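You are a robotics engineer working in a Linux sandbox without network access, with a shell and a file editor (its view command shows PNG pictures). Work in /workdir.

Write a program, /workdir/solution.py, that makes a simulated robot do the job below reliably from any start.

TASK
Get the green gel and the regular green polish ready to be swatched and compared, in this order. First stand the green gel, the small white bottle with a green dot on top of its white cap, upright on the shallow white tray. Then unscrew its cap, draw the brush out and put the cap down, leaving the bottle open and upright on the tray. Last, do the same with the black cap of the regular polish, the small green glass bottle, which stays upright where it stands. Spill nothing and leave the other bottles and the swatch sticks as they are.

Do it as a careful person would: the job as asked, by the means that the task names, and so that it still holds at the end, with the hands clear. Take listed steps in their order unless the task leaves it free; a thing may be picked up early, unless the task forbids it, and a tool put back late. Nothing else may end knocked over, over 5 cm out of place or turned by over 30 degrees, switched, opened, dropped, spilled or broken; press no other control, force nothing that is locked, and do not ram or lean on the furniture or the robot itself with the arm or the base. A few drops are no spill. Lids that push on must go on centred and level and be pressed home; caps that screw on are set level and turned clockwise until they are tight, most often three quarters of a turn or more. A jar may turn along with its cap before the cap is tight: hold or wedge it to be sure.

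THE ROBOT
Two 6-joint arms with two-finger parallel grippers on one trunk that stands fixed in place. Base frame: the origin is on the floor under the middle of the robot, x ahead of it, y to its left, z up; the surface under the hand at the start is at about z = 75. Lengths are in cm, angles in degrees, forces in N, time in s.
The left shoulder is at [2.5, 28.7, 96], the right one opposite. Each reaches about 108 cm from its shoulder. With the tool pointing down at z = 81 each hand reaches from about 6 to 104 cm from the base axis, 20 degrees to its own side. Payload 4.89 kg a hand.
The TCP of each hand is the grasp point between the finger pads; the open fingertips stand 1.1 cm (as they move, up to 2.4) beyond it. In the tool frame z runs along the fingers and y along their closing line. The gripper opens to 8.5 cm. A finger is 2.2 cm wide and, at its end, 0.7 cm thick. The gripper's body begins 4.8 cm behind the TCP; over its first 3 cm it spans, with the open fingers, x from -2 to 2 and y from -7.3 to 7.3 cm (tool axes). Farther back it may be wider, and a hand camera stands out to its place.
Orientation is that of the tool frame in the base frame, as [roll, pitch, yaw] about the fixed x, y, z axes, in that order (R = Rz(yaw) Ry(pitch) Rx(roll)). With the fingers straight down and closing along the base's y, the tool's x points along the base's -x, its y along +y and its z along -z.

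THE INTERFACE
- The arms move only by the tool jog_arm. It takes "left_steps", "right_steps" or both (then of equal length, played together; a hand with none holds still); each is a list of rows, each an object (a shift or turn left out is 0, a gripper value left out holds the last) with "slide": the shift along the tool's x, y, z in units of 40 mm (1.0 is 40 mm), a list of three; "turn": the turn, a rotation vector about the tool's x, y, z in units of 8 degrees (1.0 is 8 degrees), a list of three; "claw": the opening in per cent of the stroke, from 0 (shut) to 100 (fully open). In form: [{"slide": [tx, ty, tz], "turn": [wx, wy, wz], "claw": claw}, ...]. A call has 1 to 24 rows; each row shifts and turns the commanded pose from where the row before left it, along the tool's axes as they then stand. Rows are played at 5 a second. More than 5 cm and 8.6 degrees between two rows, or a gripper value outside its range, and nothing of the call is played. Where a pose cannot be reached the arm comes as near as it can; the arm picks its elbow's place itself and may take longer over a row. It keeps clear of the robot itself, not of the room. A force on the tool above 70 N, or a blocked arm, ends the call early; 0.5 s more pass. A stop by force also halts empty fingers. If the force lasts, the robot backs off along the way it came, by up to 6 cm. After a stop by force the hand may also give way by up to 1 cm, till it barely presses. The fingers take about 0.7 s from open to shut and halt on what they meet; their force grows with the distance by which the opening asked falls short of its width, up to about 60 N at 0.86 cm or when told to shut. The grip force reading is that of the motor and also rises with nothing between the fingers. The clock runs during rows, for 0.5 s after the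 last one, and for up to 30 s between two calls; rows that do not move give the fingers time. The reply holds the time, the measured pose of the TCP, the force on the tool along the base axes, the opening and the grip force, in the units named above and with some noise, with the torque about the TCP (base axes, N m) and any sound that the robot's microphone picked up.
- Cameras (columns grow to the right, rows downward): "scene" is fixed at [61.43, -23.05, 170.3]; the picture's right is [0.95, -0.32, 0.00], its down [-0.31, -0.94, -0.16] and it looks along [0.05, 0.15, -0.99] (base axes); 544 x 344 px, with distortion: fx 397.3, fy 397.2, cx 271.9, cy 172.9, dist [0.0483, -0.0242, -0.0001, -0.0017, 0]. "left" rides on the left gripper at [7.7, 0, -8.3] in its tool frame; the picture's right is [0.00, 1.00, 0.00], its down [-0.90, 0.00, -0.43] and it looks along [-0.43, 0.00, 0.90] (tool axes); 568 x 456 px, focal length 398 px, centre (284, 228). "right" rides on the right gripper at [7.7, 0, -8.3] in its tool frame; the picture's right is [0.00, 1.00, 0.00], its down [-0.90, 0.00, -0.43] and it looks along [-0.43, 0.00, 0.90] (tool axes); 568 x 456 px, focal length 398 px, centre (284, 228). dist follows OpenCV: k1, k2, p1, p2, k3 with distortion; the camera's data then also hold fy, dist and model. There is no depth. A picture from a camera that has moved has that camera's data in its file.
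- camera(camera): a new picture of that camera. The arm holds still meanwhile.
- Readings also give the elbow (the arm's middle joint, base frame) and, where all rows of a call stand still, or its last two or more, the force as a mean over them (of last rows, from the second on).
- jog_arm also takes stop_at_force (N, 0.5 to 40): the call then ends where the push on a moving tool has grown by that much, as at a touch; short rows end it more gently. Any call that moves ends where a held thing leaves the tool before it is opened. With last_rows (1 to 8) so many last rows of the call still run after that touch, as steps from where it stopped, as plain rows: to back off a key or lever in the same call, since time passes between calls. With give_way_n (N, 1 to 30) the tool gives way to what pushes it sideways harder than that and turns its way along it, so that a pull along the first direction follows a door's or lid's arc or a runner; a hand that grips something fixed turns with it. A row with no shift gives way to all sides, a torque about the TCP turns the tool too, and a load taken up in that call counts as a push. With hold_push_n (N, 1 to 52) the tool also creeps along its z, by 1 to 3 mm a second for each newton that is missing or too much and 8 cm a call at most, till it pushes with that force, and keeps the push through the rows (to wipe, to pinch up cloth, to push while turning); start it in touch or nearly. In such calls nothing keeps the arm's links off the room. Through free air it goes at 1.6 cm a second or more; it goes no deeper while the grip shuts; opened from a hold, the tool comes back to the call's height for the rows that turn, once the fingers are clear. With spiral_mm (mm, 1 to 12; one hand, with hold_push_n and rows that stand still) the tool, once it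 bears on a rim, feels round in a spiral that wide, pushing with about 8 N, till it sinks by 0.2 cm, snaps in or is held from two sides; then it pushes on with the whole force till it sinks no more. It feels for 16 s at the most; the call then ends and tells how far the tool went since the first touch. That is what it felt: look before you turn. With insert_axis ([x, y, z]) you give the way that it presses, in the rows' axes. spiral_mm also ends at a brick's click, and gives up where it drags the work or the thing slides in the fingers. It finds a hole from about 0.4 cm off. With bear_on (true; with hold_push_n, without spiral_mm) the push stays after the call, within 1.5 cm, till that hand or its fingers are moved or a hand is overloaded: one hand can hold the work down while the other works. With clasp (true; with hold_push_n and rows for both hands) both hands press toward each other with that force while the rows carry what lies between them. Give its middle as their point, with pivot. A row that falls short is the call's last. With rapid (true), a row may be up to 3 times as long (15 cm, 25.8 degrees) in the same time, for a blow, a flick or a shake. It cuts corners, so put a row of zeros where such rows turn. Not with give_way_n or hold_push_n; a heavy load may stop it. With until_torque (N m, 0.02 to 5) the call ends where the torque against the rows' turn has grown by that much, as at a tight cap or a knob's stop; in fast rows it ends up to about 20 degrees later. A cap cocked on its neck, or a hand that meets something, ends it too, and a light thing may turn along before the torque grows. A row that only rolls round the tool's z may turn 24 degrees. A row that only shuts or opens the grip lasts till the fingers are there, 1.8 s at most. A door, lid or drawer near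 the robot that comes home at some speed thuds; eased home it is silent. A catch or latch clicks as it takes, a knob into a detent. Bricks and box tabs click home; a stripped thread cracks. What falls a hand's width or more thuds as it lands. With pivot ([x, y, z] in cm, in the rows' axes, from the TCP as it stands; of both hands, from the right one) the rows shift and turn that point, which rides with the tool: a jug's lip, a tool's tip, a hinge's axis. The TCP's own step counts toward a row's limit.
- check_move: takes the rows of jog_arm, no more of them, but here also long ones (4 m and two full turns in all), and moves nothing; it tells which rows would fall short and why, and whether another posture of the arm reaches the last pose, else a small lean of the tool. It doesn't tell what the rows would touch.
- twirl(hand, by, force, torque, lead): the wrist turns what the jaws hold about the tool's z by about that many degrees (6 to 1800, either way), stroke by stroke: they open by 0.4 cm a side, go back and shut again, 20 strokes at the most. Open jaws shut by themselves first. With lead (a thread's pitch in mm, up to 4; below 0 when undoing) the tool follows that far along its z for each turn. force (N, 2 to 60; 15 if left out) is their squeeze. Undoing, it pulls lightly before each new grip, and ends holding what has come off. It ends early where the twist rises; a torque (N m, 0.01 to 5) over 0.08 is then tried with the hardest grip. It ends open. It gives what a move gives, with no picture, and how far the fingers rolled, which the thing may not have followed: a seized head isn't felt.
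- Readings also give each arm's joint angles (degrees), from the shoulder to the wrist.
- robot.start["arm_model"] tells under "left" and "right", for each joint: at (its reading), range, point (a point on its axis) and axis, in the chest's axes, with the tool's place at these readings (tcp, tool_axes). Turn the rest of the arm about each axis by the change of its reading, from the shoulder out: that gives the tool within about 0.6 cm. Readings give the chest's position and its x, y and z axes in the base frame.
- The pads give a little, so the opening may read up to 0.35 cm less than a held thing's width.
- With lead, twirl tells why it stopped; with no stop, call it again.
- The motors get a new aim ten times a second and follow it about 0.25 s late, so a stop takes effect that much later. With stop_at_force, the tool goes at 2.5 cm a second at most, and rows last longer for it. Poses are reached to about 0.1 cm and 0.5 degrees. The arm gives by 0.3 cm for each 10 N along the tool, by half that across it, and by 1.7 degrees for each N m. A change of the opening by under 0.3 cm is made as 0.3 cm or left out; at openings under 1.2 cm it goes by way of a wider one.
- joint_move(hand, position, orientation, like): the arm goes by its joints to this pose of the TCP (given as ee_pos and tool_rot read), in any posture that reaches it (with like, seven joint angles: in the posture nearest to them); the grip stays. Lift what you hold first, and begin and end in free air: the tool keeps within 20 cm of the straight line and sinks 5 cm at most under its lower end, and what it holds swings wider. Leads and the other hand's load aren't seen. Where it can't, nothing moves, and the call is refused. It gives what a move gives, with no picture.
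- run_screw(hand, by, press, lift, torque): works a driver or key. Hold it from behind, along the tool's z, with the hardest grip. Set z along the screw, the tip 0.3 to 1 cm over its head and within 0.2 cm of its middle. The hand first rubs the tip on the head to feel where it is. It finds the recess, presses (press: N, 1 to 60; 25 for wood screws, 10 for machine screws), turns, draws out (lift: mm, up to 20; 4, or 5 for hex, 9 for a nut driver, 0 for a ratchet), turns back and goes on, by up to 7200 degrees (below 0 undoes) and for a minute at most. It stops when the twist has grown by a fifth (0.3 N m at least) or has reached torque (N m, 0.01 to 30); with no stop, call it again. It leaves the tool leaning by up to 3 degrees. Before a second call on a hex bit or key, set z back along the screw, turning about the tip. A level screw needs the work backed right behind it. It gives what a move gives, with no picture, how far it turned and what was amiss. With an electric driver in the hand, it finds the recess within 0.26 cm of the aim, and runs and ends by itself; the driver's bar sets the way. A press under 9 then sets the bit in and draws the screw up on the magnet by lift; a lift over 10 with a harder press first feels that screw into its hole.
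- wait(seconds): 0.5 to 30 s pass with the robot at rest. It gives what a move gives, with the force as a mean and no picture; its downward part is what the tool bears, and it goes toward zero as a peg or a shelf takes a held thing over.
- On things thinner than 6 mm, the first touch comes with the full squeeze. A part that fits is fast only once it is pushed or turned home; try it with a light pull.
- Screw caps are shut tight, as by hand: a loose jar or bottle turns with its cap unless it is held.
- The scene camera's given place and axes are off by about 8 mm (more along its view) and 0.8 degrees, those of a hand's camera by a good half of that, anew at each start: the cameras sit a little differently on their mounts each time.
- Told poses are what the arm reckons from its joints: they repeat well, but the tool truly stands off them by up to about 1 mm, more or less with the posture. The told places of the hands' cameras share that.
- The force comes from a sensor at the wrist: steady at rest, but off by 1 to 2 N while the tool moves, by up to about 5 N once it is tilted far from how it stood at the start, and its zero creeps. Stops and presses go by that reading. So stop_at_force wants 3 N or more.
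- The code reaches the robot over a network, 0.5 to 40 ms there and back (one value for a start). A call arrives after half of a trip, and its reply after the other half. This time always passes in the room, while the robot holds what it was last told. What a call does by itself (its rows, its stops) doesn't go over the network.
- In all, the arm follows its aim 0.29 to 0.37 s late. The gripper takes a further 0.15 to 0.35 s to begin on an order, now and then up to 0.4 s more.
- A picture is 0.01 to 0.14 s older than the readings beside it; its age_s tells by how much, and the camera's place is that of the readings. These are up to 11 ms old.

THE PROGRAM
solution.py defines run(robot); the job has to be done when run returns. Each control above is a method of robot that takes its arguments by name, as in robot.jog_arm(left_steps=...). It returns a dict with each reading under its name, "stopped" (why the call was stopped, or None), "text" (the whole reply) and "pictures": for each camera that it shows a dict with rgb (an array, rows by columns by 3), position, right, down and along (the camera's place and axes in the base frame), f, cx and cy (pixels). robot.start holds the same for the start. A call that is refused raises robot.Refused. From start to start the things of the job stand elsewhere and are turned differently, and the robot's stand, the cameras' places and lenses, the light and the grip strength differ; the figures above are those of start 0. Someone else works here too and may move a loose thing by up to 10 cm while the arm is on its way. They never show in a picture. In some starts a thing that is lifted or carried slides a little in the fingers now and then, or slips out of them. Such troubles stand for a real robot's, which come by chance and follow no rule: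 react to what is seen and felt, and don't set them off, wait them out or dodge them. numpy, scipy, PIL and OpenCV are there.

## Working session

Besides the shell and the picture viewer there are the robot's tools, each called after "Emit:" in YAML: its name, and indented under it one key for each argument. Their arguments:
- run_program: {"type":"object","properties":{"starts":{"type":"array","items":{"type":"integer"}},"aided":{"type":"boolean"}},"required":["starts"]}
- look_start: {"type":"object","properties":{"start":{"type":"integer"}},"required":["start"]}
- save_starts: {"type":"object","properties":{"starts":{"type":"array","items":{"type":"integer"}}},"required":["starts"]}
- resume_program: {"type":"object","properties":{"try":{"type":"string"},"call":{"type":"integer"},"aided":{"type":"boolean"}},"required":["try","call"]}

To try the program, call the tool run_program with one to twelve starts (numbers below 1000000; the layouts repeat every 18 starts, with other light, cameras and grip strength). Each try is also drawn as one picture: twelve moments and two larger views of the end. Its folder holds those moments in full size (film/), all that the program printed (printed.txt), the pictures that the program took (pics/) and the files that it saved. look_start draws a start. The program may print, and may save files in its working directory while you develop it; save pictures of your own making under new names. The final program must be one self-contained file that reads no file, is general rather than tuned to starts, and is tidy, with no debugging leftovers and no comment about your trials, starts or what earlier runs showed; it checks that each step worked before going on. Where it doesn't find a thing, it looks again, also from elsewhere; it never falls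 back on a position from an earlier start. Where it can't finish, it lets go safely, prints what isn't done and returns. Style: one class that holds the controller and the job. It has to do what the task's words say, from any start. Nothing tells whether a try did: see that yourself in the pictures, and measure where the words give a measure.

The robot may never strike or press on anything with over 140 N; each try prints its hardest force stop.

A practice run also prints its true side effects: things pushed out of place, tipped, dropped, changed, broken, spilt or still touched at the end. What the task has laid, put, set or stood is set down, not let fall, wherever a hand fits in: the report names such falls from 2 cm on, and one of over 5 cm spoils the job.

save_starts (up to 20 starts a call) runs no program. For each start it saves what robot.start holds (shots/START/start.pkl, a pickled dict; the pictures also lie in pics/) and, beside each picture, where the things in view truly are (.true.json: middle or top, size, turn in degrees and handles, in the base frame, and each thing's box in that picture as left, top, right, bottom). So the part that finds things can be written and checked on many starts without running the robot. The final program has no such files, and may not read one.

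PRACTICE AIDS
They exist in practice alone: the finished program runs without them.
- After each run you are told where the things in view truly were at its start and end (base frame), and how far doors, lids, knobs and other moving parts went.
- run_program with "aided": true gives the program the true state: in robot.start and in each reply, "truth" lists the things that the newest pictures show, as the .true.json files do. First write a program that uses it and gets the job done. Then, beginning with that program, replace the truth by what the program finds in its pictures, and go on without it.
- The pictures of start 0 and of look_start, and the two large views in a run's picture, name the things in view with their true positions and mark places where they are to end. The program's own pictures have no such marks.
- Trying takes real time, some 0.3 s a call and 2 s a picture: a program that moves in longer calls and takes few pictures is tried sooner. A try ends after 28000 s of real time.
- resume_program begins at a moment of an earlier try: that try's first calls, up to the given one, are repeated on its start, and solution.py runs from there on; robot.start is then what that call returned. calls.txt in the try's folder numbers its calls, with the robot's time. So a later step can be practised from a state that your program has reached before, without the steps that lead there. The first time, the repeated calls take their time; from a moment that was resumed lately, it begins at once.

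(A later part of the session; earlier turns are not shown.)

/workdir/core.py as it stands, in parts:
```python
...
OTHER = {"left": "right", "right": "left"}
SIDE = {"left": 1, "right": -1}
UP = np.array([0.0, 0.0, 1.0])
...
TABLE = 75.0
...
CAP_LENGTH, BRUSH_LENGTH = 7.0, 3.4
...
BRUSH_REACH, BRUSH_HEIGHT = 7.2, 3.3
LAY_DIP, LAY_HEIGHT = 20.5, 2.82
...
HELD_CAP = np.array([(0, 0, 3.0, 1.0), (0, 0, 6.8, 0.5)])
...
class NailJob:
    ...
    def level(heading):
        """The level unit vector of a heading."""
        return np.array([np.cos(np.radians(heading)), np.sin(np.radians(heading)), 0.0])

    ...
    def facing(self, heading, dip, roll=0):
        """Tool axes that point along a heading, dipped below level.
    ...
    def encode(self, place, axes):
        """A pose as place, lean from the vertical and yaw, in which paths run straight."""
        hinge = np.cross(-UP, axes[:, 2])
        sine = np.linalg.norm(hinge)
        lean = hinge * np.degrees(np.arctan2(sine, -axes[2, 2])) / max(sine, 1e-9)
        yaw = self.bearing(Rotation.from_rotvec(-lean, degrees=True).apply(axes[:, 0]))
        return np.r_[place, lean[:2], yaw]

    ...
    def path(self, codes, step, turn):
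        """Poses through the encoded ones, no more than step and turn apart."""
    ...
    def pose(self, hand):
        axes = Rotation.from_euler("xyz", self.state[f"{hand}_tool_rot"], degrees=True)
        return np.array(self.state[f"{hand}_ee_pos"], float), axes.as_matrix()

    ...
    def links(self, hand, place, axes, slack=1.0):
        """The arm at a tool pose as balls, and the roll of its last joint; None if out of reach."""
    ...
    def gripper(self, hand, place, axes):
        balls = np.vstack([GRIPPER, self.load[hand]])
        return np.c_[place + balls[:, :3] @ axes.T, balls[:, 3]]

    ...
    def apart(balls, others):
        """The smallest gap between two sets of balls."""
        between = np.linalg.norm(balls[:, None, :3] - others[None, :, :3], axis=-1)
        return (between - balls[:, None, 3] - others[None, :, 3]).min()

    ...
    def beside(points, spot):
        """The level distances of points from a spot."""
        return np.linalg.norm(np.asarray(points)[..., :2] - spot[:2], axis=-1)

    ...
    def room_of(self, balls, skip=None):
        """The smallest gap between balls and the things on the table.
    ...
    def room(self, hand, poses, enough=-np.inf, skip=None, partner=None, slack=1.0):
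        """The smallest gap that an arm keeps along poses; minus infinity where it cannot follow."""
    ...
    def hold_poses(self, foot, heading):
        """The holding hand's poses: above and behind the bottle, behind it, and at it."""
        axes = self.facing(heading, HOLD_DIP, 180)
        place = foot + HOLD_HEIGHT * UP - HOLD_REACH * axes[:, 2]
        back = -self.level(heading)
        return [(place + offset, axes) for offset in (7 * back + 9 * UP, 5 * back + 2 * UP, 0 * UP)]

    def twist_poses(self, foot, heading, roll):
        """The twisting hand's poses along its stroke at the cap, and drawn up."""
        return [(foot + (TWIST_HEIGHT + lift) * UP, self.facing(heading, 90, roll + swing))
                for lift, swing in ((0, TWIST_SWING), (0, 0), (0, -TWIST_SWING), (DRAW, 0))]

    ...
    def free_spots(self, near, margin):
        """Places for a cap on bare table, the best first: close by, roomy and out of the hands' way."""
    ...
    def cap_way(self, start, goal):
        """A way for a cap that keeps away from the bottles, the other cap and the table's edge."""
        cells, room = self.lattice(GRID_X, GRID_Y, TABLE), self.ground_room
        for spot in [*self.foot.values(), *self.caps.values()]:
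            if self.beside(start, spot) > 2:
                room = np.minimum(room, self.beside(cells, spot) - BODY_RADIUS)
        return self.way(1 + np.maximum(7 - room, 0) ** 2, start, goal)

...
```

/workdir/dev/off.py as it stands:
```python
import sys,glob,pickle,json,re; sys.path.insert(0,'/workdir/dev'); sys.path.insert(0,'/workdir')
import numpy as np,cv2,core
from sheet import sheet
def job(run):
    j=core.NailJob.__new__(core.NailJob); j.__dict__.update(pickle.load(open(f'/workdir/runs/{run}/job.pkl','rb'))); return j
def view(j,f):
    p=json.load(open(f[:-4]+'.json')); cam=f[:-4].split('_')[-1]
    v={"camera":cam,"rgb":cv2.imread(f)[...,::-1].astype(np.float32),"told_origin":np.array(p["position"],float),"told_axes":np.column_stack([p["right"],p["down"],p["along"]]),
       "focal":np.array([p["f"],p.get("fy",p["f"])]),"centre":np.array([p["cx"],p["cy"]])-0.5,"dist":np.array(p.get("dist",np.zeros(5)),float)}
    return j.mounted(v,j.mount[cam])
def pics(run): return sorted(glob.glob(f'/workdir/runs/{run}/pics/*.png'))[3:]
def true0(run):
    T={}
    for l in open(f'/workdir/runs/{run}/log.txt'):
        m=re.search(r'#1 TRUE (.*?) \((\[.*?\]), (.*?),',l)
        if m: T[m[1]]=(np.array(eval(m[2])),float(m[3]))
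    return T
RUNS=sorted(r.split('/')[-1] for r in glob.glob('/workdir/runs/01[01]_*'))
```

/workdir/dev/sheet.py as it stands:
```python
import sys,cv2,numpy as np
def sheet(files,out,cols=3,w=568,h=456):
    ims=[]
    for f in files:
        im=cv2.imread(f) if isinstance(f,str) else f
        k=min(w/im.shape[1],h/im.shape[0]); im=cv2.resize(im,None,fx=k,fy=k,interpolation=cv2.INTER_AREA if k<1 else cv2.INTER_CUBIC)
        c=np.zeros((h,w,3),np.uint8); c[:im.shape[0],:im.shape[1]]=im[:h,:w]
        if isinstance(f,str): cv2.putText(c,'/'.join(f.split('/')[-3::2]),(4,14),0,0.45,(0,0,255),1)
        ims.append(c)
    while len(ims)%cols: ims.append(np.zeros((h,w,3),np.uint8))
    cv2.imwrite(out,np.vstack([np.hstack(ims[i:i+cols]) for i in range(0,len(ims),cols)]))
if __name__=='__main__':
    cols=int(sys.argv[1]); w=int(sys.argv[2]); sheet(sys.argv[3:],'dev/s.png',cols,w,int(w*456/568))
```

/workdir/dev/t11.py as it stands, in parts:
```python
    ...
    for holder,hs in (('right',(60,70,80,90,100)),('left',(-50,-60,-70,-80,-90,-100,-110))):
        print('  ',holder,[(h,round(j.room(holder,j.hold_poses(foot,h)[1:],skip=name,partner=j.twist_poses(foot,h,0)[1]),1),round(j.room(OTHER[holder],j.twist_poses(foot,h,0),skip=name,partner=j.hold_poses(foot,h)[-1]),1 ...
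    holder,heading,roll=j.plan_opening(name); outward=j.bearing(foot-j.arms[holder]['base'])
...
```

```bash
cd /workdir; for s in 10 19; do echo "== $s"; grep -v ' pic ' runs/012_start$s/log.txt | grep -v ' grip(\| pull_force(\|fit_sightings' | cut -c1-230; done
```

```text
== 10
   #1 TRUE green gel bottle ([88.1, -4.6, 77.7], -117.0, 0)
   #1 TRUE white swatch tray ([53.6, 0.9, 75.6], -10.0, 0)
   #1 TRUE green polish bottle ([61.0, 15.0, 77.6], -90.0, 0)
#12 t=19.9 follow_tray(({..},{..},{..},{..}),4,arr) -> None [0s]  ([54.62, 0.89],170) 
#12 t=19.9 survey() -> None [34s]   
#15 t=26.9 locate(gel) -> None [45s] {'polish': '[61.12, 15.36, 75.0]', 'gel': '[89.25, -4.01, 75.05]'}  
#15 t=26.9 gel_in_place() -> False [0s]   
#15 t=26.9 plan_pick() -> (right,arr) [0s]   
#26 t=43.0 pinpoint(right,gel,8,arr) -> True [21s] {'polish': '[61.12, 15.36, 75.0]', 'gel': '[88.17, -4.56, 75.05]'}  
#31 t=48.5 still_there(right,gel) -> True [1s] {'polish': '[61.12, 15.36, 75.0]', 'gel': '[88.17, -4.56, 75.05]'}  
#35 t=55.4 pick_gel(right,arr) -> True [47s]   
#35 t=55.4 plan_carry(arr,[54.5, 1.0, 75.0]) -> ([88.17, -4.56, 77.0],[85.18, -4.5, 77.0],[82.18, -4.5, 77.0],[79.19, -4.5, 77.0]) [0s]   
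   #37 TRUE green gel bottle ([88.1, -4.6, 79.7], -117.0, 0)
   #39 TRUE green gel bottle ([85.1, -4.5, 79.8], -117.0, 0)
   #41 TRUE green gel bottle ([82.1, -4.5, 79.8], -117.0, 0)
   #43 TRUE green gel bottle ([79.2, -4.6, 79.8], -117.0, 0)
   #45 TRUE green gel bottle ([76.1, -4.5, 79.8], -117.0, 0)
   #47 TRUE green gel bottle ([73.2, -4.6, 79.7], -117.0, 0)
   #49 TRUE green gel bottle ([70.3, -3.8, 79.8], -117.0, 0)
   #51 TRUE green gel bottle ([67.9, -2.1, 79.7], -117.0, 0)
   #53 TRUE green gel bottle ([65.3, -0.7, 79.8], -117.0, 0)
   #55 TRUE green gel bottle ([62.3, -0.3, 79.8], -117.0, 0)
   #57 TRUE green gel bottle ([59.3, 0.2, 79.8], -117.0, 0)
   #59 TRUE green gel bottle ([56.4, 0.8, 79.8], -117.0, 0)
   #61 TRUE green gel bottle ([54.4, 1.0, 79.8], -117.0, 0)
#62 t=78.2 carry_gel(right,arr) -> [-0.22, -0.09, 7.23] [81s]   
   #65 !! jog_arm t=84.1 stopped in row 15 (right hand): the force on the tool changed by as much as was asked; the commanded pose now lies on the row's line, as far along as the tool got ["stopped in row 15 (right hand): the forc
   #65 TRUE green gel bottle ([54.4, 1.0, 78.0], -117.0, 0)
#67 t=86.6 set_down(right,[-0.22, -0.09, 7.23]) -> None [18s]   
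#82 t=114.5 follow_tray(({..},{..},{..},{..}),4,arr) -> None [0s]  ([53.96, 1.52],170) 
#82 t=114.5 survey() -> None [43s]   
#85 t=122.3 locate(gel) -> None [55s] {'polish': '[61.12, 15.4, 75.0]', 'gel': '[54.77, 1.03, 75.3]'}  
#85 t=122.3 gel_in_place() -> True [0s]   
#85 t=122.3 plan_opening(gel) -> (right,80,0) [0s]   
#94 t=137.0 pinpoint(right,gel,8,arr) -> True [18s] {'polish': '[61.12, 15.4, 75.0]', 'gel': '[54.44, 1.04, 75.3]'}  
#96 t=141.5 still_there(right,gel) -> True [1s] {'polish': '[61.12, 15.4, 75.0]', 'gel': '[54.44, 1.04, 75.3]'}  
#98 t=143.5 still_there(right,gel) -> True [1s] {'polish': '[61.12, 15.4, 75.0]', 'gel': '[54.44, 1.04, 75.3]'}  
#101 t=150.1 take_hold(gel,right,80) -> True [48s]   
#109 t=164.7 pinpoint(left,gel,7,arr) -> True [36s] {'polish': '[61.12, 15.4, 75.0]', 'gel': '[54.47, 0.93, 75.3]'}  
   #117 TRUE green gel bottle ([54.4, 1.0, 78.2], -117.0, 0)
   #118 TRUE green gel bottle ([54.4, 1.0, 78.0], -117.0, 0)
   #123 TRUE green gel bottle ([54.4, 1.0, 78.2], -117.0, 0)
   #124 TRUE green gel bottle ([54.4, 1.0, 78.0], -117.0, 0)
   #129 TRUE green gel bottle ([54.4, 1.0, 78.2], -117.0, 0)
   #130 TRUE green gel bottle ([54.4, 1.0, 78.0], -117.0, 0)
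   #135 TRUE green gel bottle ([54.4, 1.0, 78.2], -117.0, 0)
   #136 TRUE green gel bottle ([54.4, 1.0, 78.0], -117.0, 0)
   #141 TRUE green gel bottle ([54.4, 1.0, 78.2], -117.0, 0)
   #142 TRUE green gel bottle ([54.4, 1.0, 78.0], -117.0, 0)
#151 t=234.8 draw_cap(gel,left,arr) -> True [273s]   
   #152 !! jog_arm t=269.7 stopped in row 22 (left hand): the force on the tool changed by as much as was asked; the commanded pose now lies on the row's line, as far along as the tool got ["stopped in row 22 (left hand): the forc
mounts [-0.43, -0.05, 0.01, 0.01, -0.13, 0.0] [-0.38, -0.43, 0.02, 0.13, -0.12, -0.0]
== 19
   #1 TRUE green gel bottle ([98.1, -4.6, 77.7], -117.0, 0)
   #1 TRUE white swatch tray ([67.5, -1.2, 75.6], 46.0, 0)
   #1 TRUE green polish bottle ([71.0, 15.0, 77.6], -90.0, 0)
#12 t=21.4 follow_tray(({..},{..},{..},{..}),4,arr) -> None [0s]  ([67.8, -1.07],47) 
#12 t=21.4 survey() -> None [38s]   
#15 t=29.0 locate(gel) -> None [50s] {'polish': '[71.13, 15.06, 75.0]', 'gel': '[98.74, -4.3, 75.05]'}  
#15 t=29.0 gel_in_place() -> False [0s]   
#15 t=29.0 plan_pick() -> (right,arr) [0s]   
#30 t=51.7 pinpoint(right,gel,8,arr) -> True [33s] {'polish': '[71.13, 15.06, 75.0]', 'gel': '[98.15, -4.38, 75.05]'}  
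#35 t=58.4 still_there(right,gel) -> True [1s] {'polish': '[71.13, 15.06, 75.0]', 'gel': '[98.15, -4.38, 75.05]'}  
   #37 TRUE green gel bottle ([98.1, -4.4, 77.8], -117.0, 2)
#39 t=65.6 pick_gel(right,arr) -> True [63s]   
#39 t=65.6 plan_carry(arr,[68.0, -1.0, 75.0]) -> ([98.15, -4.38, 77.0],[95.22, -3.88, 77.0],[92.25, -3.64, 77.0],[89.31, -4.19, 77.0]) [0s]   
   #41 TRUE green gel bottle ([98.1, -4.4, 79.7], -117.0, 2)
   #43 TRUE green gel bottle ([95.1, -3.9, 79.8], -117.0, 1)
   #45 TRUE green gel bottle ([92.2, -3.7, 79.8], -117.0, 1)
   #47 TRUE green gel bottle ([89.2, -4.2, 79.7], -117.0, 1)
   #49 TRUE green gel bottle ([86.3, -3.7, 79.8], -117.0, 1)
   #51 TRUE green gel bottle ([83.7, -2.2, 79.8], -117.0, 1)
   #53 TRUE green gel bottle ([80.9, -1.2, 79.7], -117.0, 2)
   #55 TRUE green gel bottle ([77.9, -1.0, 79.7], -117.0, 1)
   #57 TRUE green gel bottle ([74.9, -1.1, 79.8], -117.0, 1)
   #59 TRUE green gel bottle ([71.9, -1.0, 79.7], -117.0, 1)
   #61 TRUE green gel bottle ([68.9, -1.1, 79.6], -117.0, 1)
   #63 TRUE green gel bottle ([67.9, -1.0, 79.6], -118.0, 1)
#64 t=87.2 carry_gel(right,arr) -> [-0.47, -0.04, 6.9] [75s]   
   #67 !! jog_arm t=93.2 stopped in row 14 (right hand): the force on the tool changed by as much as was asked; the commanded pose now lies on the row's line, as far along as the tool got ["stopped in row 14 (right hand): the forc
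   #67 TRUE green gel bottle ([68.0, -1.0, 78.0], -118.0, 1)
#69 t=95.6 set_down(right,[-0.47, -0.04, 6.9]) -> None [19s]   
#84 t=124.4 follow_tray(({..},{..},{..},{..}),4,arr) -> None [0s]  ([67.8, -1.07],47) 
#84 t=124.4 survey() -> None [45s]   
#87 t=132.4 locate(gel) -> None [57s] {'polish': '[71.14, 15.05, 75.0]', 'gel': '[68.08, -0.91, 75.3]'}  
#87 t=132.4 gel_in_place() -> True [0s]   
#87 t=132.4 plan_opening(gel) -> (left,-70,0) [0s]   
#96 t=151.2 pinpoint(left,gel,8,arr) -> True [19s] {'polish': '[71.14, 15.05, 75.0]', 'gel': '[68.06, -1.03, 75.3]'}  
#98 t=155.7 still_there(left,gel) -> True [1s] {'polish': '[71.14, 15.05, 75.0]', 'gel': '[68.06, -1.03, 75.3]'}  
#100 t=157.9 still_there(left,gel) -> True [0s] {'polish': '[71.14, 15.05, 75.0]', 'gel': '[68.06, -1.03, 75.3]'}  
#103 t=164.2 take_hold(gel,left,-70) -> True [54s]   
#111 t=178.4 pinpoint(right,gel,7,arr) -> True [37s] {'polish': '[71.14, 15.05, 75.0]', 'gel': '[68.04, -0.89, 75.3]'}  
   #116 !! jog_arm t=187.3 None ['the left forearm leant on something, up to 5 N']
   #117 !! jog_arm t=188.4 None ['the left forearm leant on something, up to 5 N']
   #118 !! jog_arm t=191.3 None ['the left forearm leant on something, up to 19 N']
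   #119 TRUE green gel bottle ([68.0, -1.0, 78.2], -117.0, 0)
   #120 TRUE green gel bottle ([68.0, -1.0, 78.0], -117.0, 0)
   #125 TRUE green gel bottle ([68.0, -1.0, 78.2], -117.0, 0)
   #126 TRUE green gel bottle ([68.0, -1.0, 78.0], -117.0, 0)
   #131 TRUE green gel bottle ([68.1, -1.0, 78.2], -117.0, 0)
   #132 TRUE green gel bottle ([68.1, -1.0, 78.0], -117.0, 0)
   #137 TRUE green gel bottle ([68.1, -1.0, 78.2], -117.0, 0)
   #138 TRUE green gel bottle ([68.1, -1.0, 78.0], -117.0, 0)
   #143 TRUE green gel bottle ([68.1, -1.0, 78.2], -117.0, 0)
   #144 TRUE green gel bottle ([68.1, -1.0, 78.0], -117.0, 0)
   #146 !! jog_arm t=238.7 None ['the left forearm leant on something, up to 8 N']
   #147 !! jog_arm t=239.8 None ['the left forearm leant on something, up to 8 N']
   #148 !! jog_arm t=242.7 None ['the left forearm leant on something, up to 8 N']
#159 t=263.2 draw_cap(gel,right,arr) -> True [319s]   
#159 t=263.2 plan_laying(right,gel) -> ([62.0, -25.0, 75.0],(([66.63, -2.29, 89.69],arr),([65.31, -3.74, 89.69],arr),([64.81, -4.59, 88.9],arr),([64.31, -5.43, 88.12],arr)),([62.0, -28.24, 77.82],arr)) [0s]   
   #160 TRUE brush cap ([61.9, -24.5, 79.7], 88.0, 64)
   #161 TRUE brush cap ([61.8, -24.6, 79.4], 83.0, 70)
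   #163 !! jog_arm t=273.0 stopped in row 6 (right hand): the held thing left the tool; the commanded pose is now the measured one ['stopped in row 6 (right hand): the held thing left the tool; the commanded pose is now the measur
   #163 TRUE brush cap ([61.6, -22.7, 75.9], -177.0, 91)
#169 t=280.3 cap_near({..},[62.0, -25.0, 75.0],8) -> ([61.47, -22.5, 75.97],88.59) [0s]   
#169 t=280.3 lay_cap(right,gel) -> True [62s]   
#176 t=293.1 stands_open({..},gel) -> True [0s]   
#178 t=301.3 open_bottle(gel) -> None [483s]   
#194 t=327.0 follow_tray(({..},{..},{..},{..}),4,arr) -> None [0s]  ([67.45, -1.09],47) 
#194 t=327.0 survey() -> None [42s]   
#197 t=333.9 locate(polish) -> None [53s] {'gel': '[68.04, -0.89, 75.3]', 'polish': '[70.98, 15.0, 75.05]'}  
#197 t=333.9 plan_opening(polish) -> (left,-70,0) [0s]   
#206 t=348.4 pinpoint(left,polish,8,arr) -> True [17s] {'gel': '[68.04, -0.89, 75.3]', 'polish': '[71.09, 14.99, 75.05]'}  
#208 t=352.8 still_there(left,polish) -> True [1s] {'gel': '[68.04, -0.89, 75.3]', 'polish': '[71.09, 14.99, 75.05]'}  
#210 t=355.0 still_there(left,polish) -> True [1s] {'gel': '[68.04, -0.89, 75.3]', 'polish': '[71.09, 14.99, 75.05]'}  
#213 t=361.3 take_hold(polish,left,-70) -> True [46s]   
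#221 t=376.5 pinpoint(right,polish,7,arr) -> True [35s] {'gel': '[68.04, -0.89, 75.3]', 'polish': '[70.96, 15.15, 75.05]'}  
#263 t=450.8 draw_cap(polish,right,arr) -> True [263s]   
   #264 !! jog_arm t=484.5 stopped in row 22 (right hand): the force on the tool changed by as much as was asked; the commanded pose now lies on the row's line, as far along as the tool got ["stopped in row 22 (right hand): the fo
mounts [-0.09, -0.18, 0.01, 0.06, -0.03, -0.0] [-0.2, -0.12, -0.05, 0.08, -0.05, 0.01]
```

```bash
cd /workdir && for s in 2 11 17; do echo "== $s"; grep -v ' pic ' runs/012_start$s/log.txt | grep -v ' grip(\| pull_force(\|fit_sightings\|follow_tray\|survey' | cut -c1-190; done
```

```text
== 2
   #1 TRUE green gel bottle ([88.1, -14.6, 77.7], -117.0, 0)
   #1 TRUE white swatch tray ([54.0, -27.2, 75.6], -55.0, 0)
   #1 TRUE green polish bottle ([61.0, 5.0, 77.6], -90.0, 0)
#15 t=26.5 locate(gel) -> None [46s] {'polish': '[60.45, 5.51, 75.0]', 'gel': '[87.97, -14.19, 75.05]'}  
#15 t=26.5 gel_in_place() -> False [0s]   
#15 t=26.5 plan_pick() -> (right,arr) [0s]   
#26 t=43.0 pinpoint(right,gel,8,arr) -> True [22s] {'polish': '[60.45, 5.51, 75.0]', 'gel': '[87.93, -14.52, 75.05]'}  
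#31 t=48.9 still_there(right,gel) -> True [1s] {'polish': '[60.45, 5.51, 75.0]', 'gel': '[87.93, -14.52, 75.05]'}  
#35 t=55.6 pick_gel(right,arr) -> True [48s]   
#35 t=55.6 plan_carry(arr,[54.0, -26.5, 75.0]) -> ([87.93, -14.52, 77.0],[85.01, -14.5, 77.0],[82.07, -14.5, 77.0],[79.14, -14.5, 77.0]) [0s]   
   #37 TRUE green gel bottle ([88.1, -14.6, 79.7], -117.0, 0)
   #39 TRUE green gel bottle ([85.2, -14.6, 79.7], -117.0, 0)
   #41 TRUE green gel bottle ([82.2, -14.6, 79.7], -117.0, 0)
   #43 TRUE green gel bottle ([79.3, -14.6, 79.7], -117.0, 0)
   #45 TRUE green gel bottle ([76.4, -14.5, 79.7], -117.0, 0)
   #47 TRUE green gel bottle ([73.4, -14.6, 79.7], -117.0, 0)
   #49 TRUE green gel bottle ([70.5, -14.7, 79.8], -117.0, 0)
   #51 TRUE green gel bottle ([67.9, -15.9, 79.7], -117.0, 0)
   #53 TRUE green gel bottle ([65.7, -17.9, 79.8], -117.0, 0)
   #55 TRUE green gel bottle ([63.7, -20.0, 79.7], -117.0, 0)
   #57 TRUE green gel bottle ([61.6, -22.1, 79.8], -117.0, 0)
   #59 TRUE green gel bottle ([59.4, -24.0, 79.8], -117.0, 0)
   #61 TRUE green gel bottle ([56.8, -25.6, 79.8], -117.0, 0)
   #63 TRUE green gel bottle ([54.2, -26.6, 79.8], -117.0, 0)
#64 t=79.4 carry_gel(right,arr) -> [-0.22, -0.04, 7.18] [83s]   
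   #67 !! jog_arm t=85.2 stopped in row 14 (right hand): the force on the tool changed by as much as was asked; the commanded pose now lies on the row's line, as far along as the tool got ["
   #67 TRUE green gel bottle ([54.1, -26.6, 78.0], -117.0, 0)
#69 t=87.5 set_down(right,[-0.22, -0.04, 7.18]) -> None [17s]   
#87 t=120.5 locate(gel) -> None [52s] {'polish': '[60.66, 5.05, 75.0]', 'gel': '[54.2, -26.57, 75.3]'}  
#87 t=120.5 gel_in_place() -> True [0s]   
#87 t=120.5 plan_opening(gel) -> (right,70,0) [0s]   
#96 t=134.4 pinpoint(right,gel,8,arr) -> True [16s] {'polish': '[60.66, 5.05, 75.0]', 'gel': '[53.96, -26.57, 75.3]'}  
#98 t=138.4 still_there(right,gel) -> True [1s] {'polish': '[60.66, 5.05, 75.0]', 'gel': '[53.96, -26.57, 75.3]'}  
#100 t=140.5 still_there(right,gel) -> True [1s] {'polish': '[60.66, 5.05, 75.0]', 'gel': '[53.96, -26.57, 75.3]'}  
#103 t=146.5 take_hold(gel,right,70) -> True [44s]   
#112 t=162.5 pinpoint(left,gel,7,arr) -> True [43s] {'polish': '[60.66, 5.05, 75.0]', 'gel': '[54.09, -26.45, 75.3]'}  
   #138 TRUE green gel bottle ([54.0, -26.5, 78.1], -116.0, 0)
#154 t=232.8 draw_cap(gel,left,arr) -> True [298s]   
#154 t=232.8 plan_laying(left,gel) -> ([54.0, 21.0, 75.0],(([55.44, -25.0, 89.73],arr),([56.84, -23.59, 89.73],arr),([57.51, -22.86, 88.92],arr),([58.18, -22.13, 88.11],arr)),([54.0, 24.24, 
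   #156 TRUE brush cap ([54.1, 20.9, 79.8], 16.0, 70)
   #158 TRUE brush cap ([53.9, 20.9, 76.6], 16.0, 70)
   #159 TRUE brush cap ([53.9, 20.2, 75.9], 1.0, 91)
#164 t=254.4 cap_near({..},[54.0, 21.0, 75.0],8) -> ([54.04, 20.1, 75.97],-88.71) [0s]   
#164 t=254.4 lay_cap(left,gel) -> True [69s]   
#171 t=266.3 stands_open({..},gel) -> True [0s]   
#173 t=274.3 open_bottle(gel) -> None [457s]   
#192 t=305.6 locate(polish) -> None [53s] {'gel': '[54.09, -26.45, 75.3]', 'polish': '[60.9, 5.1, 75.05]'}  
#192 t=305.6 plan_opening(polish) -> (left,-80,0) [0s]   
#201 t=320.0 pinpoint(left,polish,8,arr) -> True [16s] {'gel': '[54.09, -26.45, 75.3]', 'polish': '[61.04, 5.11, 75.05]'}  
#203 t=324.3 still_there(left,polish) -> True [0s] {'gel': '[54.09, -26.45, 75.3]', 'polish': '[61.04, 5.11, 75.05]'}  
#205 t=326.4 still_there(left,polish) -> True [1s] {'gel': '[54.09, -26.45, 75.3]', 'polish': '[61.04, 5.11, 75.05]'}  
#208 t=332.4 take_hold(polish,left,-80) -> True [43s]   
#216 t=346.8 pinpoint(right,polish,7,arr) -> True [38s] {'gel': '[54.09, -26.45, 75.3]', 'polish': '[60.86, 4.96, 75.05]'}  
   #224 TRUE green polish bottle ([61.0, 4.9, 77.8], -90.0, 0)
   #225 TRUE green polish bottle ([61.1, 5.0, 77.6], -90.0, 0)
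   #230 TRUE green polish bottle ([61.0, 4.9, 77.8], -90.0, 0)
   #231 TRUE green polish bottle ([61.1, 5.0, 77.6], -90.0, 0)
   #236 TRUE green polish bottle ([61.0, 5.0, 77.8], -90.0, 0)
   #237 TRUE green polish bottle ([61.1, 4.9, 77.6], -89.0, 0)
   #242 TRUE green polish bottle ([61.0, 4.9, 77.8], -90.0, 0)
   #243 TRUE green polish bottle ([61.1, 4.9, 77.6], -89.0, 0)
   #248 TRUE green polish bottle ([61.0, 4.9, 77.8], -89.0, 0)
   #249 TRUE green polish bottle ([61.1, 4.9, 77.6], -89.0, 0)
#258 t=417.1 draw_cap(polish,right,arr) -> True [279s]   
#258 t=417.1 plan_laying(right,polish) -> ([54.0, -51.0, 75.0],(([61.74, 3.27, 89.42],arr),([61.99, 1.3, 89.42],arr),([62.01, -0.69, 88.03],arr),([62.12, -1.68, 87.25],arr)),([52.38, -53.81,
   #260 !! jog_arm t=427.4 stopped in row 16 (right hand): the held thing left the tool; the commanded pose is now the measured one ['stopped in row 16 (right hand): the held thing left the 
   #260 TRUE brush cap ([60.1, -46.7, 75.9], -35.0, 91)
#261 t=428.7 lay_cap(right,polish) -> False [47s]   
#268 t=441.0 stands_open({..},polish) -> True [0s]   
#275 t=455.3 cap_near({..},[55.66, -47.78, 78.36],25) -> ([59.98, -46.67, 75.97],54.43) [0s]   
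#275 t=455.3 find_cap([55.66, -47.78, 78.36]) -> ([59.98, -46.67, 75.97],54.43) [9s]   
#277 t=459.9 reach_cap([58.99, -48.06, 77.7],54.43) -> (right,arr) [7s]   
#278 t=459.9 cap_near({..},[59.98, -46.67, 75.97],2) -> ([60.01, -46.53, 75.97],55.17) [0s]   
   #286 TRUE brush cap ([60.1, -46.7, 78.1], -35.0, 91)
   #287 TRUE brush cap ([60.0, -49.0, 78.2], -35.0, 91)
   #289 !! jog_arm t=479.4 stopped in row 14 (right hand): the force on the tool changed by as much as was asked; the commanded pose now lies on the row's line, as far along as the tool got 
   #289 TRUE brush cap ([60.0, -49.0, 75.9], -35.0, 91)
#293 t=484.2 cap_near({..},[59.97, -48.97, 75.92],12) -> ([59.99, -48.95, 75.97],55.01) [0s]   
#294 t=487.4 fetch_cap([59.98, -46.67, 75.97],54.43) -> [59.99, -48.95, 75.97] [67s]   
#294 t=487.4 open_bottle(polish) -> None [554s]   
mounts [0.18, -0.01, 0.01, -0.01, 0.06, 0.0] [-0.39, 0.17, 0.0, -0.04, -0.13, -0.01]
== 11
   #1 TRUE green gel bottle ([88.1, -9.6, 77.7], -117.0, 0)
   #1 TRUE white swatch tray ([52.5, -5.0, 75.6], 25.0, 0)
   #1 TRUE green polish bottle ([61.0, 10.0, 77.6], -90.0, 0)
#15 t=27.5 locate(gel) -> None [47s] {'polish': '[60.83, 10.07, 75.0]', 'gel': '[88.25, -9.43, 75.05]'}  
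#15 t=27.5 gel_in_place() -> False [0s]   
#15 t=27.5 plan_pick() -> (right,arr) [0s]   
#26 t=43.8 pinpoint(right,gel,8,arr) -> True [22s] {'polish': '[60.83, 10.07, 75.0]', 'gel': '[88.13, -9.51, 75.05]'}  
#31 t=49.4 still_there(right,gel) -> True [1s] {'polish': '[60.83, 10.07, 75.0]', 'gel': '[88.13, -9.51, 75.05]'}  
#35 t=56.3 pick_gel(right,arr) -> True [50s]   
#35 t=56.3 plan_carry(arr,[53.0, -4.5, 75.0]) -> ([88.13, -9.51, 77.0],[85.19, -9.5, 77.0],[82.26, -9.5, 77.0],[79.32, -9.5, 77.0]) [0s]   
   #37 TRUE green gel bottle ([88.1, -9.5, 79.7], -117.0, 0)
   #39 TRUE green gel bottle ([85.2, -9.6, 79.8], -117.0, 0)
   #41 TRUE green gel bottle ([82.2, -9.6, 79.7], -117.0, 0)
   #43 TRUE green gel bottle ([79.3, -9.5, 79.8], -117.0, 0)
   #45 TRUE green gel bottle ([76.3, -9.6, 79.7], -117.0, 0)
   #47 TRUE green gel bottle ([73.5, -9.6, 79.7], -117.0, 0)
   #49 TRUE green gel bottle ([70.6, -9.4, 79.7], -117.0, 0)
   #51 TRUE green gel bottle ([67.9, -8.0, 79.7], -117.0, 0)
   #53 TRUE green gel bottle ([65.5, -6.5, 79.7], -117.0, 0)
   #55 TRUE green gel bottle ([62.6, -6.0, 79.7], -117.0, 0)
   #57 TRUE green gel bottle ([59.7, -5.7, 79.6], -117.0, 0)
   #59 TRUE green gel bottle ([56.8, -5.1, 79.8], -117.0, 0)
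   #61 TRUE green gel bottle ([54.0, -4.5, 79.6], -117.0, 0)
   #63 TRUE green gel bottle ([52.9, -4.7, 79.8], -117.0, 0)
#64 t=80.1 carry_gel(right,arr) -> [-0.17, -0.11, 7.24] [87s]   
   #67 !! jog_arm t=86.1 stopped in row 14 (right hand): the force on the tool changed by as much as was asked; the commanded pose now lies on the row's line, as far along as the tool got ["
   #67 TRUE green gel bottle ([52.9, -4.6, 78.0], -117.0, 0)
#69 t=88.4 set_down(right,[-0.17, -0.11, 7.24]) -> None [18s]   
#87 t=124.0 locate(gel) -> None [55s] {'polish': '[60.83, 10.07, 75.0]', 'gel': '[53.26, -4.55, 75.3]'}  
#87 t=124.0 gel_in_place() -> True [0s]   
#87 t=124.0 plan_opening(gel) -> (right,90,0) [0s]   
#96 t=138.6 pinpoint(right,gel,8,arr) -> True [18s] {'polish': '[60.83, 10.07, 75.0]', 'gel': '[52.95, -4.52, 75.3]'}  
#98 t=142.9 still_there(right,gel) -> True [1s] {'polish': '[60.83, 10.07, 75.0]', 'gel': '[52.95, -4.52, 75.3]'}  
#100 t=145.0 still_there(right,gel) -> True [0s] {'polish': '[60.83, 10.07, 75.0]', 'gel': '[52.95, -4.52, 75.3]'}  
#103 t=151.8 take_hold(gel,right,90) -> True [50s]   
#111 t=166.5 pinpoint(left,gel,7,arr) -> True [41s] {'polish': '[60.83, 10.07, 75.0]', 'gel': '[53.07, -4.67, 75.3]'}  
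   #119 TRUE green gel bottle ([53.0, -4.6, 78.2], -118.0, 0)
   #120 TRUE green gel bottle ([53.0, -4.6, 78.0], -118.0, 0)
   #125 TRUE green gel bottle ([53.0, -4.6, 78.2], -118.0, 0)
   #126 TRUE green gel bottle ([53.0, -4.6, 78.0], -118.0, 0)
   #131 TRUE green gel bottle ([53.0, -4.6, 78.2], -118.0, 0)
   #132 TRUE green gel bottle ([53.0, -4.6, 78.0], -118.0, 0)
   #137 TRUE green gel bottle ([53.0, -4.6, 78.2], -118.0, 0)
   #138 TRUE green gel bottle ([53.0, -4.6, 78.0], -118.0, 0)
#153 t=238.2 draw_cap(gel,left,arr) -> True [298s]   
#153 t=238.2 plan_laying(left,gel) -> ([54.0, 25.0, 75.0],(([52.57, -2.78, 89.75],arr),([52.47, -0.83, 89.75],arr),([52.47, 1.12, 88.2],arr),([52.47, 2.1, 87.37],arr)),([54.0, 28.24, 77.82],
   #154 !! jog_arm t=243.5 stopped in row 22 (left hand): the held thing left the tool; the commanded pose is now the measured one ['stopped in row 22 (left hand): the held thing left the to
   #154 TRUE brush cap ([48.0, 24.6, 75.9], 125.0, 91)
#155 t=244.7 lay_cap(left,gel) -> False [23s]   
#162 t=256.9 stands_open({..},gel) -> True [0s]   
#169 t=272.2 cap_near({..},[54.0, 21.15, 78.33],25) -> ([48.07, 24.41, 75.97],-145.79) [0s]   
#169 t=272.2 find_cap([54.0, 21.15, 78.33]) -> ([48.07, 24.41, 75.97],-145.79) [14s]   
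#172 t=280.1 reach_cap([49.48, 25.36, 77.7],-145.79) -> (left,arr) [13s]   
#173 t=280.1 cap_near({..},[48.07, 24.41, 75.97],2) -> None [0s]   
   #178 TRUE brush cap ([48.1, 24.4, 75.9], 124.0, 91)
   #181 TRUE brush cap ([48.1, 24.4, 78.1], 124.0, 91)
   #182 TRUE brush cap ([52.0, 25.0, 78.1], 125.0, 91)
   #184 !! jog_arm t=300.3 stopped in row 14 (left hand): the force on the tool changed by as much as was asked; the commanded pose now lies on the row's line, as far along as the tool got [
   #184 TRUE brush cap ([52.0, 25.0, 75.9], 125.0, 91)
#188 t=305.0 cap_near({..},[51.97, 25.01, 76.0],12) -> ([52.13, 25.04, 75.97],-145.00) [0s]   
#190 t=311.4 fetch_cap([48.07, 24.41, 75.97],-145.79) -> [52.13, 25.04, 75.97] [79s]   
#190 t=311.4 open_bottle(gel) -> None [505s]   
#209 t=342.9 locate(polish) -> None [51s] {'gel': '[53.07, -4.67, 75.3]', 'polish': '[61.09, 9.91, 75.05]'}  
#209 t=342.9 plan_opening(polish) -> (left,-80,0) [0s]   
#218 t=357.3 pinpoint(left,polish,8,arr) -> True [19s] {'gel': '[53.07, -4.67, 75.3]', 'polish': '[61.1, 9.95, 75.05]'}  
#220 t=361.6 still_there(left,polish) -> True [1s] {'gel': '[53.07, -4.67, 75.3]', 'polish': '[61.1, 9.95, 75.05]'}  
#222 t=363.7 still_there(left,polish) -> True [1s] {'gel': '[53.07, -4.67, 75.3]', 'polish': '[61.1, 9.95, 75.05]'}  
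#225 t=369.8 take_hold(polish,left,-80) -> True [47s]   
#233 t=384.7 pinpoint(right,polish,7,arr) -> True [34s] {'gel': '[53.07, -4.67, 75.3]', 'polish': '[61.1, 10.09, 75.05]'}  
#281 t=466.6 draw_cap(polish,right,arr) -> True [302s]   
#281 t=466.6 plan_laying(right,polish) -> ([60.0, -21.0, 75.0],(([61.42, 8.16, 89.45],arr),([61.49, 6.18, 89.45],arr),([61.49, 4.19, 87.95],arr),([61.49, 3.2, 87.17],arr)),([60.0, -24.24, 77
   #282 TRUE brush cap ([59.9, -19.8, 80.1], 149.0, 48)
   #283 TRUE brush cap ([59.9, -20.3, 79.2], 160.0, 69)
   #285 !! jog_arm t=478.9 stopped in row 12 (right hand): the force on the tool changed by as much as was asked; the commanded pose now lies on the row's line, as far along as the tool got 
   #285 TRUE brush cap ([59.9, -20.2, 76.4], 161.0, 70)
   #286 TRUE brush cap ([59.7, -19.5, 75.9], 178.0, 91)
#291 t=486.2 cap_near({..},[60.0, -21.0, 75.0],8) -> ([59.68, -19.59, 75.97],87.87) [0s]   
#291 t=486.2 lay_cap(right,polish) -> True [58s]   
#298 t=498.2 stands_open({..},polish) -> True [0s]   
#300 t=506.2 open_bottle(polish) -> None [498s]   
mounts [-0.2, 0.31, 0.02, -0.11, -0.06, 0.0] [-0.05, 0.14, -0.01, -0.03, -0.02, -0.0]
== 17
   #1 TRUE green gel bottle ([98.1, -9.6, 77.7], -117.0, 0)
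   #1 TRUE white swatch tray ([69.4, -28.5, 75.6], -79.0, 0)
   #1 TRUE green polish bottle ([71.0, 10.0, 77.6], -90.0, 0)
#15 t=27.2 locate(gel) -> None [46s] {'polish': '[70.95, 10.46, 75.0]', 'gel': '[98.44, -9.64, 75.05]'}  
#15 t=27.2 gel_in_place() -> False [0s]   
#15 t=27.2 plan_pick() -> (right,arr) [0s]   
#26 t=43.9 pinpoint(right,gel,8,arr) -> True [22s] {'polish': '[70.95, 10.46, 75.0]', 'gel': '[98.12, -9.58, 75.05]'}  
#31 t=49.9 still_there(right,gel) -> True [1s] {'polish': '[70.95, 10.46, 75.0]', 'gel': '[98.12, -9.58, 75.05]'}  
#35 t=57.1 pick_gel(right,arr) -> True [52s]   
#35 t=57.1 plan_carry(arr,[65.0, -24.0, 75.0]) -> ([98.12, -9.58, 77.0],[95.19, -9.92, 77.0],[92.22, -10.0, 77.0],[89.25, -10.0, 77.0]) [0s]   
   #37 TRUE green gel bottle ([98.0, -9.5, 77.9], -120.0, 2)
#38 t=58.9 carry_gel(right,arr) -> [-0.38, -0.11, 9.19] [7s]   
   #41 !! jog_arm t=62.8 stopped in row 4 (right hand): the force on the tool changed by as much as was asked; the commanded pose now lies on the row's line, as far along as the tool got ["s
   #42 TRUE green gel bottle ([98.0, -9.4, 77.7], -120.0, 0)
#43 t=65.2 set_down(right,[-0.38, -0.11, 9.19]) -> None [14s]   
#61 t=101.8 locate(gel) -> None [57s] {'polish': '[71.26, 10.53, 75.0]', 'gel': '[98.79, -9.42, 75.05]'}  
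#61 t=101.8 gel_in_place() -> False [0s]   
#61 t=101.8 plan_pick() -> (right,arr) [0s]   
#72 t=118.4 pinpoint(right,gel,8,arr) -> True [22s] {'polish': '[71.26, 10.53, 75.0]', 'gel': '[98.01, -9.4, 75.05]'}  
#77 t=124.8 still_there(right,gel) -> True [1s] {'polish': '[71.26, 10.53, 75.0]', 'gel': '[98.01, -9.4, 75.05]'}  
#81 t=131.9 pick_gel(right,arr) -> True [51s]   
#81 t=131.9 plan_carry(arr,[65.0, -23.5, 75.0]) -> ([98.01, -9.4, 77.0],[95.14, -9.93, 77.0],[92.2, -10.0, 77.0],[89.27, -10.0, 77.0]) [0s]   
   #83 TRUE green gel bottle ([98.0, -9.4, 79.8], -120.0, 0)
   #85 TRUE green gel bottle ([95.1, -9.9, 79.7], -120.0, 0)
   #87 TRUE green gel bottle ([92.2, -10.0, 79.7], -120.0, 0)
   #89 TRUE green gel bottle ([89.3, -10.0, 79.7], -120.0, 0)
   #91 TRUE green gel bottle ([86.3, -10.0, 79.7], -120.0, 0)
   #93 TRUE green gel bottle ([83.4, -10.1, 79.8], -120.0, 0)
   #95 TRUE green gel bottle ([80.5, -10.3, 79.8], -120.0, 0)
   #97 TRUE green gel bottle ([78.1, -12.0, 79.8], -120.0, 0)
   #99 TRUE green gel bottle ([75.9, -14.0, 79.7], -120.0, 0)
   #101 TRUE green gel bottle ([73.9, -16.1, 79.7], -120.0, 0)
   #103 TRUE green gel bottle ([71.9, -18.2, 79.7], -120.0, 0)
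   #105 TRUE green gel bottle ([69.7, -20.3, 79.7], -120.0, 0)
   #107 TRUE green gel bottle ([67.6, -22.2, 79.7], -120.0, 0)
   #109 TRUE green gel bottle ([65.1, -23.6, 79.6], -120.0, 0)
#110 t=156.6 carry_gel(right,arr) -> [-0.4, -0.1, 6.95] [92s]   
   #113 !! jog_arm t=162.6 stopped in row 14 (right hand): the force on the tool changed by as much as was asked; the commanded pose now lies on the row's line, as far along as the tool got 
   #113 TRUE green gel bottle ([65.1, -23.5, 78.0], -120.0, 0)
#115 t=164.9 set_down(right,[-0.4, -0.1, 6.95]) -> None [18s]   
#133 t=199.2 locate(gel) -> None [54s] {'polish': '[71.26, 10.55, 75.0]', 'gel': '[65.33, -23.53, 75.3]'}  
#133 t=199.2 gel_in_place() -> True [0s]   
#133 t=199.2 plan_opening(gel) -> (right,80,0) [0s]   
#142 t=213.9 pinpoint(right,gel,8,arr) -> True [17s] {'polish': '[71.26, 10.55, 75.0]', 'gel': '[65.1, -23.51, 75.3]'}  
#144 t=217.9 still_there(right,gel) -> True [1s] {'polish': '[71.26, 10.55, 75.0]', 'gel': '[65.1, -23.51, 75.3]'}  
#146 t=220.0 still_there(right,gel) -> True [0s] {'polish': '[71.26, 10.55, 75.0]', 'gel': '[65.1, -23.51, 75.3]'}  
#149 t=226.2 take_hold(gel,right,80) -> True [46s]   
#158 t=242.3 pinpoint(left,gel,7,arr) -> True [42s] {'polish': '[71.26, 10.55, 75.0]', 'gel': '[65.12, -23.57, 75.3]'}  
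   #166 TRUE green gel bottle ([65.2, -23.6, 78.2], -121.0, 0)
   #167 TRUE green gel bottle ([65.1, -23.6, 78.0], -121.0, 0)
   #172 TRUE green gel bottle ([65.1, -23.6, 78.2], -121.0, 0)
   #173 TRUE green gel bottle ([65.1, -23.6, 78.0], -121.0, 0)
   #178 TRUE green gel bottle ([65.1, -23.6, 78.2], -121.0, 0)
   #179 TRUE green gel bottle ([65.1, -23.6, 78.0], -121.0, 0)
   #184 TRUE green gel bottle ([65.2, -23.6, 78.2], -121.0, 0)
   #185 TRUE green gel bottle ([65.1, -23.5, 78.0], -121.0, 0)
   #190 TRUE green gel bottle ([65.1, -23.6, 78.2], -121.0, 0)
   #191 TRUE green gel bottle ([65.1, -23.6, 78.0], -121.0, 0)
#200 t=316.5 draw_cap(gel,left,arr) -> True [293s]   
#200 t=316.5 plan_laying(left,gel) -> ([62.0, -7.0, 75.0],(([65.0, -21.65, 89.74],arr),([65.0, -19.65, 89.74],arr),([65.0, -18.65, 88.92],arr),([65.0, -17.66, 88.09],arr)),([62.0, -3.76, 77.
   #201 TRUE brush cap ([62.0, -7.3, 79.6], 9.0, 70)
   #204 TRUE brush cap ([62.0, -7.3, 76.7], 9.0, 70)
   #205 TRUE brush cap ([62.1, -7.6, 75.9], 1.0, 91)
#210 t=335.0 cap_near({..},[62.0, -7.0, 75.0],8) -> ([62.07, -7.6, 75.97],-89.02) [0s]   
#210 t=335.0 lay_cap(left,gel) -> True [50s]   
#217 t=347.9 stands_open({..},gel) -> True [0s]   
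#219 t=355.9 open_bottle(gel) -> None [431s]   
#238 t=388.5 locate(polish) -> None [52s] {'gel': '[65.12, -23.57, 75.3]', 'polish': '[70.89, 9.9, 75.05]'}  
#238 t=388.5 plan_opening(polish) -> (left,-70,0) [0s]   
#247 t=403.1 pinpoint(left,polish,8,arr) -> True [18s] {'gel': '[65.12, -23.57, 75.3]', 'polish': '[70.95, 9.93, 75.05]'}  
#249 t=407.5 still_there(left,polish) -> True [1s] {'gel': '[65.12, -23.57, 75.3]', 'polish': '[70.95, 9.93, 75.05]'}  
#251 t=409.6 still_there(left,polish) -> True [1s] {'gel': '[65.12, -23.57, 75.3]', 'polish': '[70.95, 9.93, 75.05]'}  
#254 t=415.9 take_hold(polish,left,-70) -> True [49s]   
#262 t=430.7 pinpoint(right,polish,7,arr) -> True [39s] {'gel': '[65.12, -23.57, 75.3]', 'polish': '[71.01, 10.05, 75.05]'}  
   #270 TRUE green polish bottle ([71.0, 10.0, 77.8], -90.0, 0)
   #271 TRUE green polish bottle ([71.0, 10.0, 77.6], -90.0, 0)
   #276 TRUE green polish bottle ([71.0, 10.0, 77.8], -90.0, 0)
   #277 TRUE green polish bottle ([71.0, 10.0, 77.6], -90.0, 0)
   #282 TRUE green polish bottle ([71.0, 10.0, 77.8], -90.0, 0)
   #283 TRUE green polish bottle ([71.0, 10.0, 77.6], -90.0, 0)
   #288 TRUE green polish bottle ([71.0, 10.0, 77.8], -90.0, 0)
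   #289 TRUE green polish bottle ([71.0, 10.0, 77.6], -90.0, 0)
   #294 TRUE green polish bottle ([71.0, 10.0, 77.8], -90.0, 0)
   #295 TRUE green polish bottle ([71.0, 10.0, 77.6], -90.0, 0)
   #300 TRUE green polish bottle ([71.0, 10.0, 77.8], -90.0, 0)
   #301 TRUE green polish bottle ([71.0, 10.0, 77.6], -90.0, 0)
#310 t=514.7 draw_cap(polish,right,arr) -> True [302s]   
#310 t=514.7 plan_laying(right,polish) -> ([66.0, -49.0, 75.0],(([71.34, 8.19, 89.46],arr),([71.47, 6.21, 89.46],arr),([71.47, 4.22, 87.98],arr),([71.47, 3.23, 87.2],arr)),([64.38, -51.81, 7
   #312 TRUE brush cap ([66.3, -48.9, 79.5], 72.0, 70)
   #314 TRUE brush cap ([66.3, -48.6, 76.5], 72.0, 70)
   #315 TRUE brush cap ([67.0, -48.3, 75.9], -37.0, 91)
#320 t=539.3 cap_near({..},[66.0, -49.0, 75.0],8) -> ([66.97, -48.42, 75.97],57.01) [0s]   
#320 t=539.3 lay_cap(right,polish) -> True [83s]   
#328 t=553.3 stands_open({..},polish) -> True [0s]   
#330 t=561.5 open_bottle(polish) -> None [539s]   
mounts [-0.02, -0.19, 0.02, 0.05, -0.0, 0.0] [0.03, 0.24, 0.02, -0.06, -0.0, -0.01]
```

```bash
cd /workdir/dev && cat > t13.py <<'E'
from off import *
from core import *
import itertools
from scipy.spatial.transform import Rotation
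def put(j,hand,place,axes):
    j.state[f'{hand}_ee_pos']=place; j.state[f'{hand}_tool_rot']=Rotation.from_matrix(axes).as_euler('xyz',degrees=True)
def parts(j,hand,pose):
    other=OTHER[hand]; pp=j.pose(other); pl=j.links(other,*pp,slack=0); pg=j.gripper(other,*pp)
    r=j.links(hand,*pose)
    if r is None: return 'unreach'
    b=np.vstack([r[0],j.gripper(hand,*pose)])
    return dict(roll=round(r[1]),table=round((r[0][:,2]-r[0][:,3]).min()-TABLE,1),things=round(j.room_of(b),1),links=round(j.apart(b,pl[0]),1),grip=round(j.apart(b,pg),1))
if __name__=='__main__':
  ims=[]
  for run,name,holder,heading in (('012_start10','gel','right',80),('012_start19','polish','left',-70)):
    j=job(run); j.state={}; hand=OTHER[holder]; j.load[hand]=HELD_CAP
    put(j,holder,*j.hold_poses(j.foot[name],heading)[-1]); put(j,hand,*j.twist_poses(j.foot[name],heading,0)[-1])
    print(run,parts(j,hand,j.pose(hand)),j.caps)
    place,axes=j.pose(hand); start=j.encode(place+BRUSH_REACH*axes[:,2],axes)
    sp=j.free_spots(place,4); print(len(sp))
    n=0
    for spot,veer in itertools.product(sp,(0,30)):
        axes_down = j.facing(-SIDE[hand] * (90 + veer), LAY_DIP, 180)
        tip = spot + CAP_LENGTH / 2 * j.level(-SIDE[hand] * (90 + veer))
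        down = (np.r_[(tip - BRUSH_REACH * axes_down[:, 2])[:2], TABLE + LAY_HEIGHT], axes_down)
        if j.room(hand,[down])<1.3: continue
        way = j.cap_way(place, tip)[::2]
        way[:, 2] = np.interp(j.beside(way, j.foot[name]), (4, 9), (start[2], TABLE + BRUSH_HEIGHT))
        end = j.encode(tip + BRUSH_HEIGHT * UP, axes_down)
        end[5] = start[5] + (end[5] - start[5] + 180) % 360 - 180
        tips = j.path([np.r_[point, start[3:]] for point in way] + [end], 2.5, 7)
        poses = [(point - BRUSH_REACH * turned[:, 2], turned) for point, turned in tips]
        rs=[j.room(hand,[p]) for p in poses]; i=int(np.argmin(rs))
        print('  ',spot[:2],veer,i,len(poses),np.round(poses[i][0],1),round(rs[i],1),str(parts(j,hand,poses[i])).replace('np.float64',''))
        n+=1
        if n>5: break
    im=np.dstack([np.clip(j.clutter_room*20,0,255),np.clip(j.ground_room*20,0,255),j.bare*255]).astype(np.uint8)[::-1,::-1]
    ims.append(cv2.resize(im,None,fx=2.5,fy=2.5,interpolation=cv2.INTER_NEAREST))
  cv2.imwrite('s.png',np.vstack(ims))
E
python3 t13.py
```

```text
012_start10 {'roll': -108, 'table': np.float64(15.0), 'things': np.float64(2.0), 'links': np.float64(7.9), 'grip': np.float64(4.2)} {}
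547
   [52. 29.] 0 11 35 [66.  15.7 85.5] -0.5 {'roll': -92, 'table': (15.0), 'things': (-0.5), 'links': (19.6), 'grip': (14.5)}
   [52. 29.] 30 11 36 [66.  15.5 85.5] -0.5 {'roll': -92, 'table': (15.0), 'things': (-0.5), 'links': (19.5), 'grip': (14.3)}
   [54. 31.] 0 11 34 [66.  15.5 85.5] -0.5 {'roll': -92, 'table': (15.0), 'things': (-0.5), 'links': (19.4), 'grip': (14.3)}
   [56. 31.] 0 11 33 [66.  15.6 85.5] -0.5 {'roll': -92, 'table': (15.0), 'things': (-0.5), 'links': (19.5), 'grip': (14.4)}
   [52. 31.] 0 11 35 [66.  15.5 85.5] -0.5 {'roll': -92, 'table': (15.0), 'things': (-0.5), 'links': (19.5), 'grip': (14.3)}
   [58. 31.] 0 11 32 [66.  15.7 85.5] -0.5 {'roll': -92, 'table': (15.0), 'things': (-0.5), 'links': (19.6), 'grip': (14.5)}
012_start19 {'roll': 102, 'table': np.float64(15.0), 'things': np.float64(1.8), 'links': np.float64(7.9), 'grip': np.float64(4.2)} {'gel': array([ 61.47115824, -22.4978891 ,  75.97      ])}
461
   [ 66. -37.] 0 20 41 [ 66.8 -20.7  85.5] -0.4 {'roll': 77, 'table': (15.0), 'things': (-0.4), 'links': (35.8), 'grip': (29.7)}
   [ 66. -35.] 0 20 40 [ 66.9 -20.8  85.5] -0.4 {'roll': 77, 'table': (15.0), 'things': (-0.4), 'links': (35.9), 'grip': (29.8)}
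   [ 64. -37.] 0 20 41 [ 66.8 -20.7  85.5] -0.4 {'roll': 77, 'table': (15.0), 'things': (-0.4), 'links': (35.8), 'grip': (29.7)}
   [ 64. -35.] 0 20 40 [ 67.  -20.9  85.5] -0.3 {'roll': 77, 'table': (15.0), 'things': (-0.3), 'links': (36.1), 'grip': (29.9)}
   [ 62. -35.] 0 20 41 [ 66.9 -20.8  85.5] -0.4 {'roll': 77, 'table': (15.0), 'things': (-0.4), 'links': (36.0), 'grip': (29.8)}
   [ 62. -37.] 0 20 42 [ 66.9 -20.8  85.5] -0.4 {'roll': 77, 'table': (15.0), 'things': (-0.4), 'links': (36.0), 'grip': (29.8)}
```

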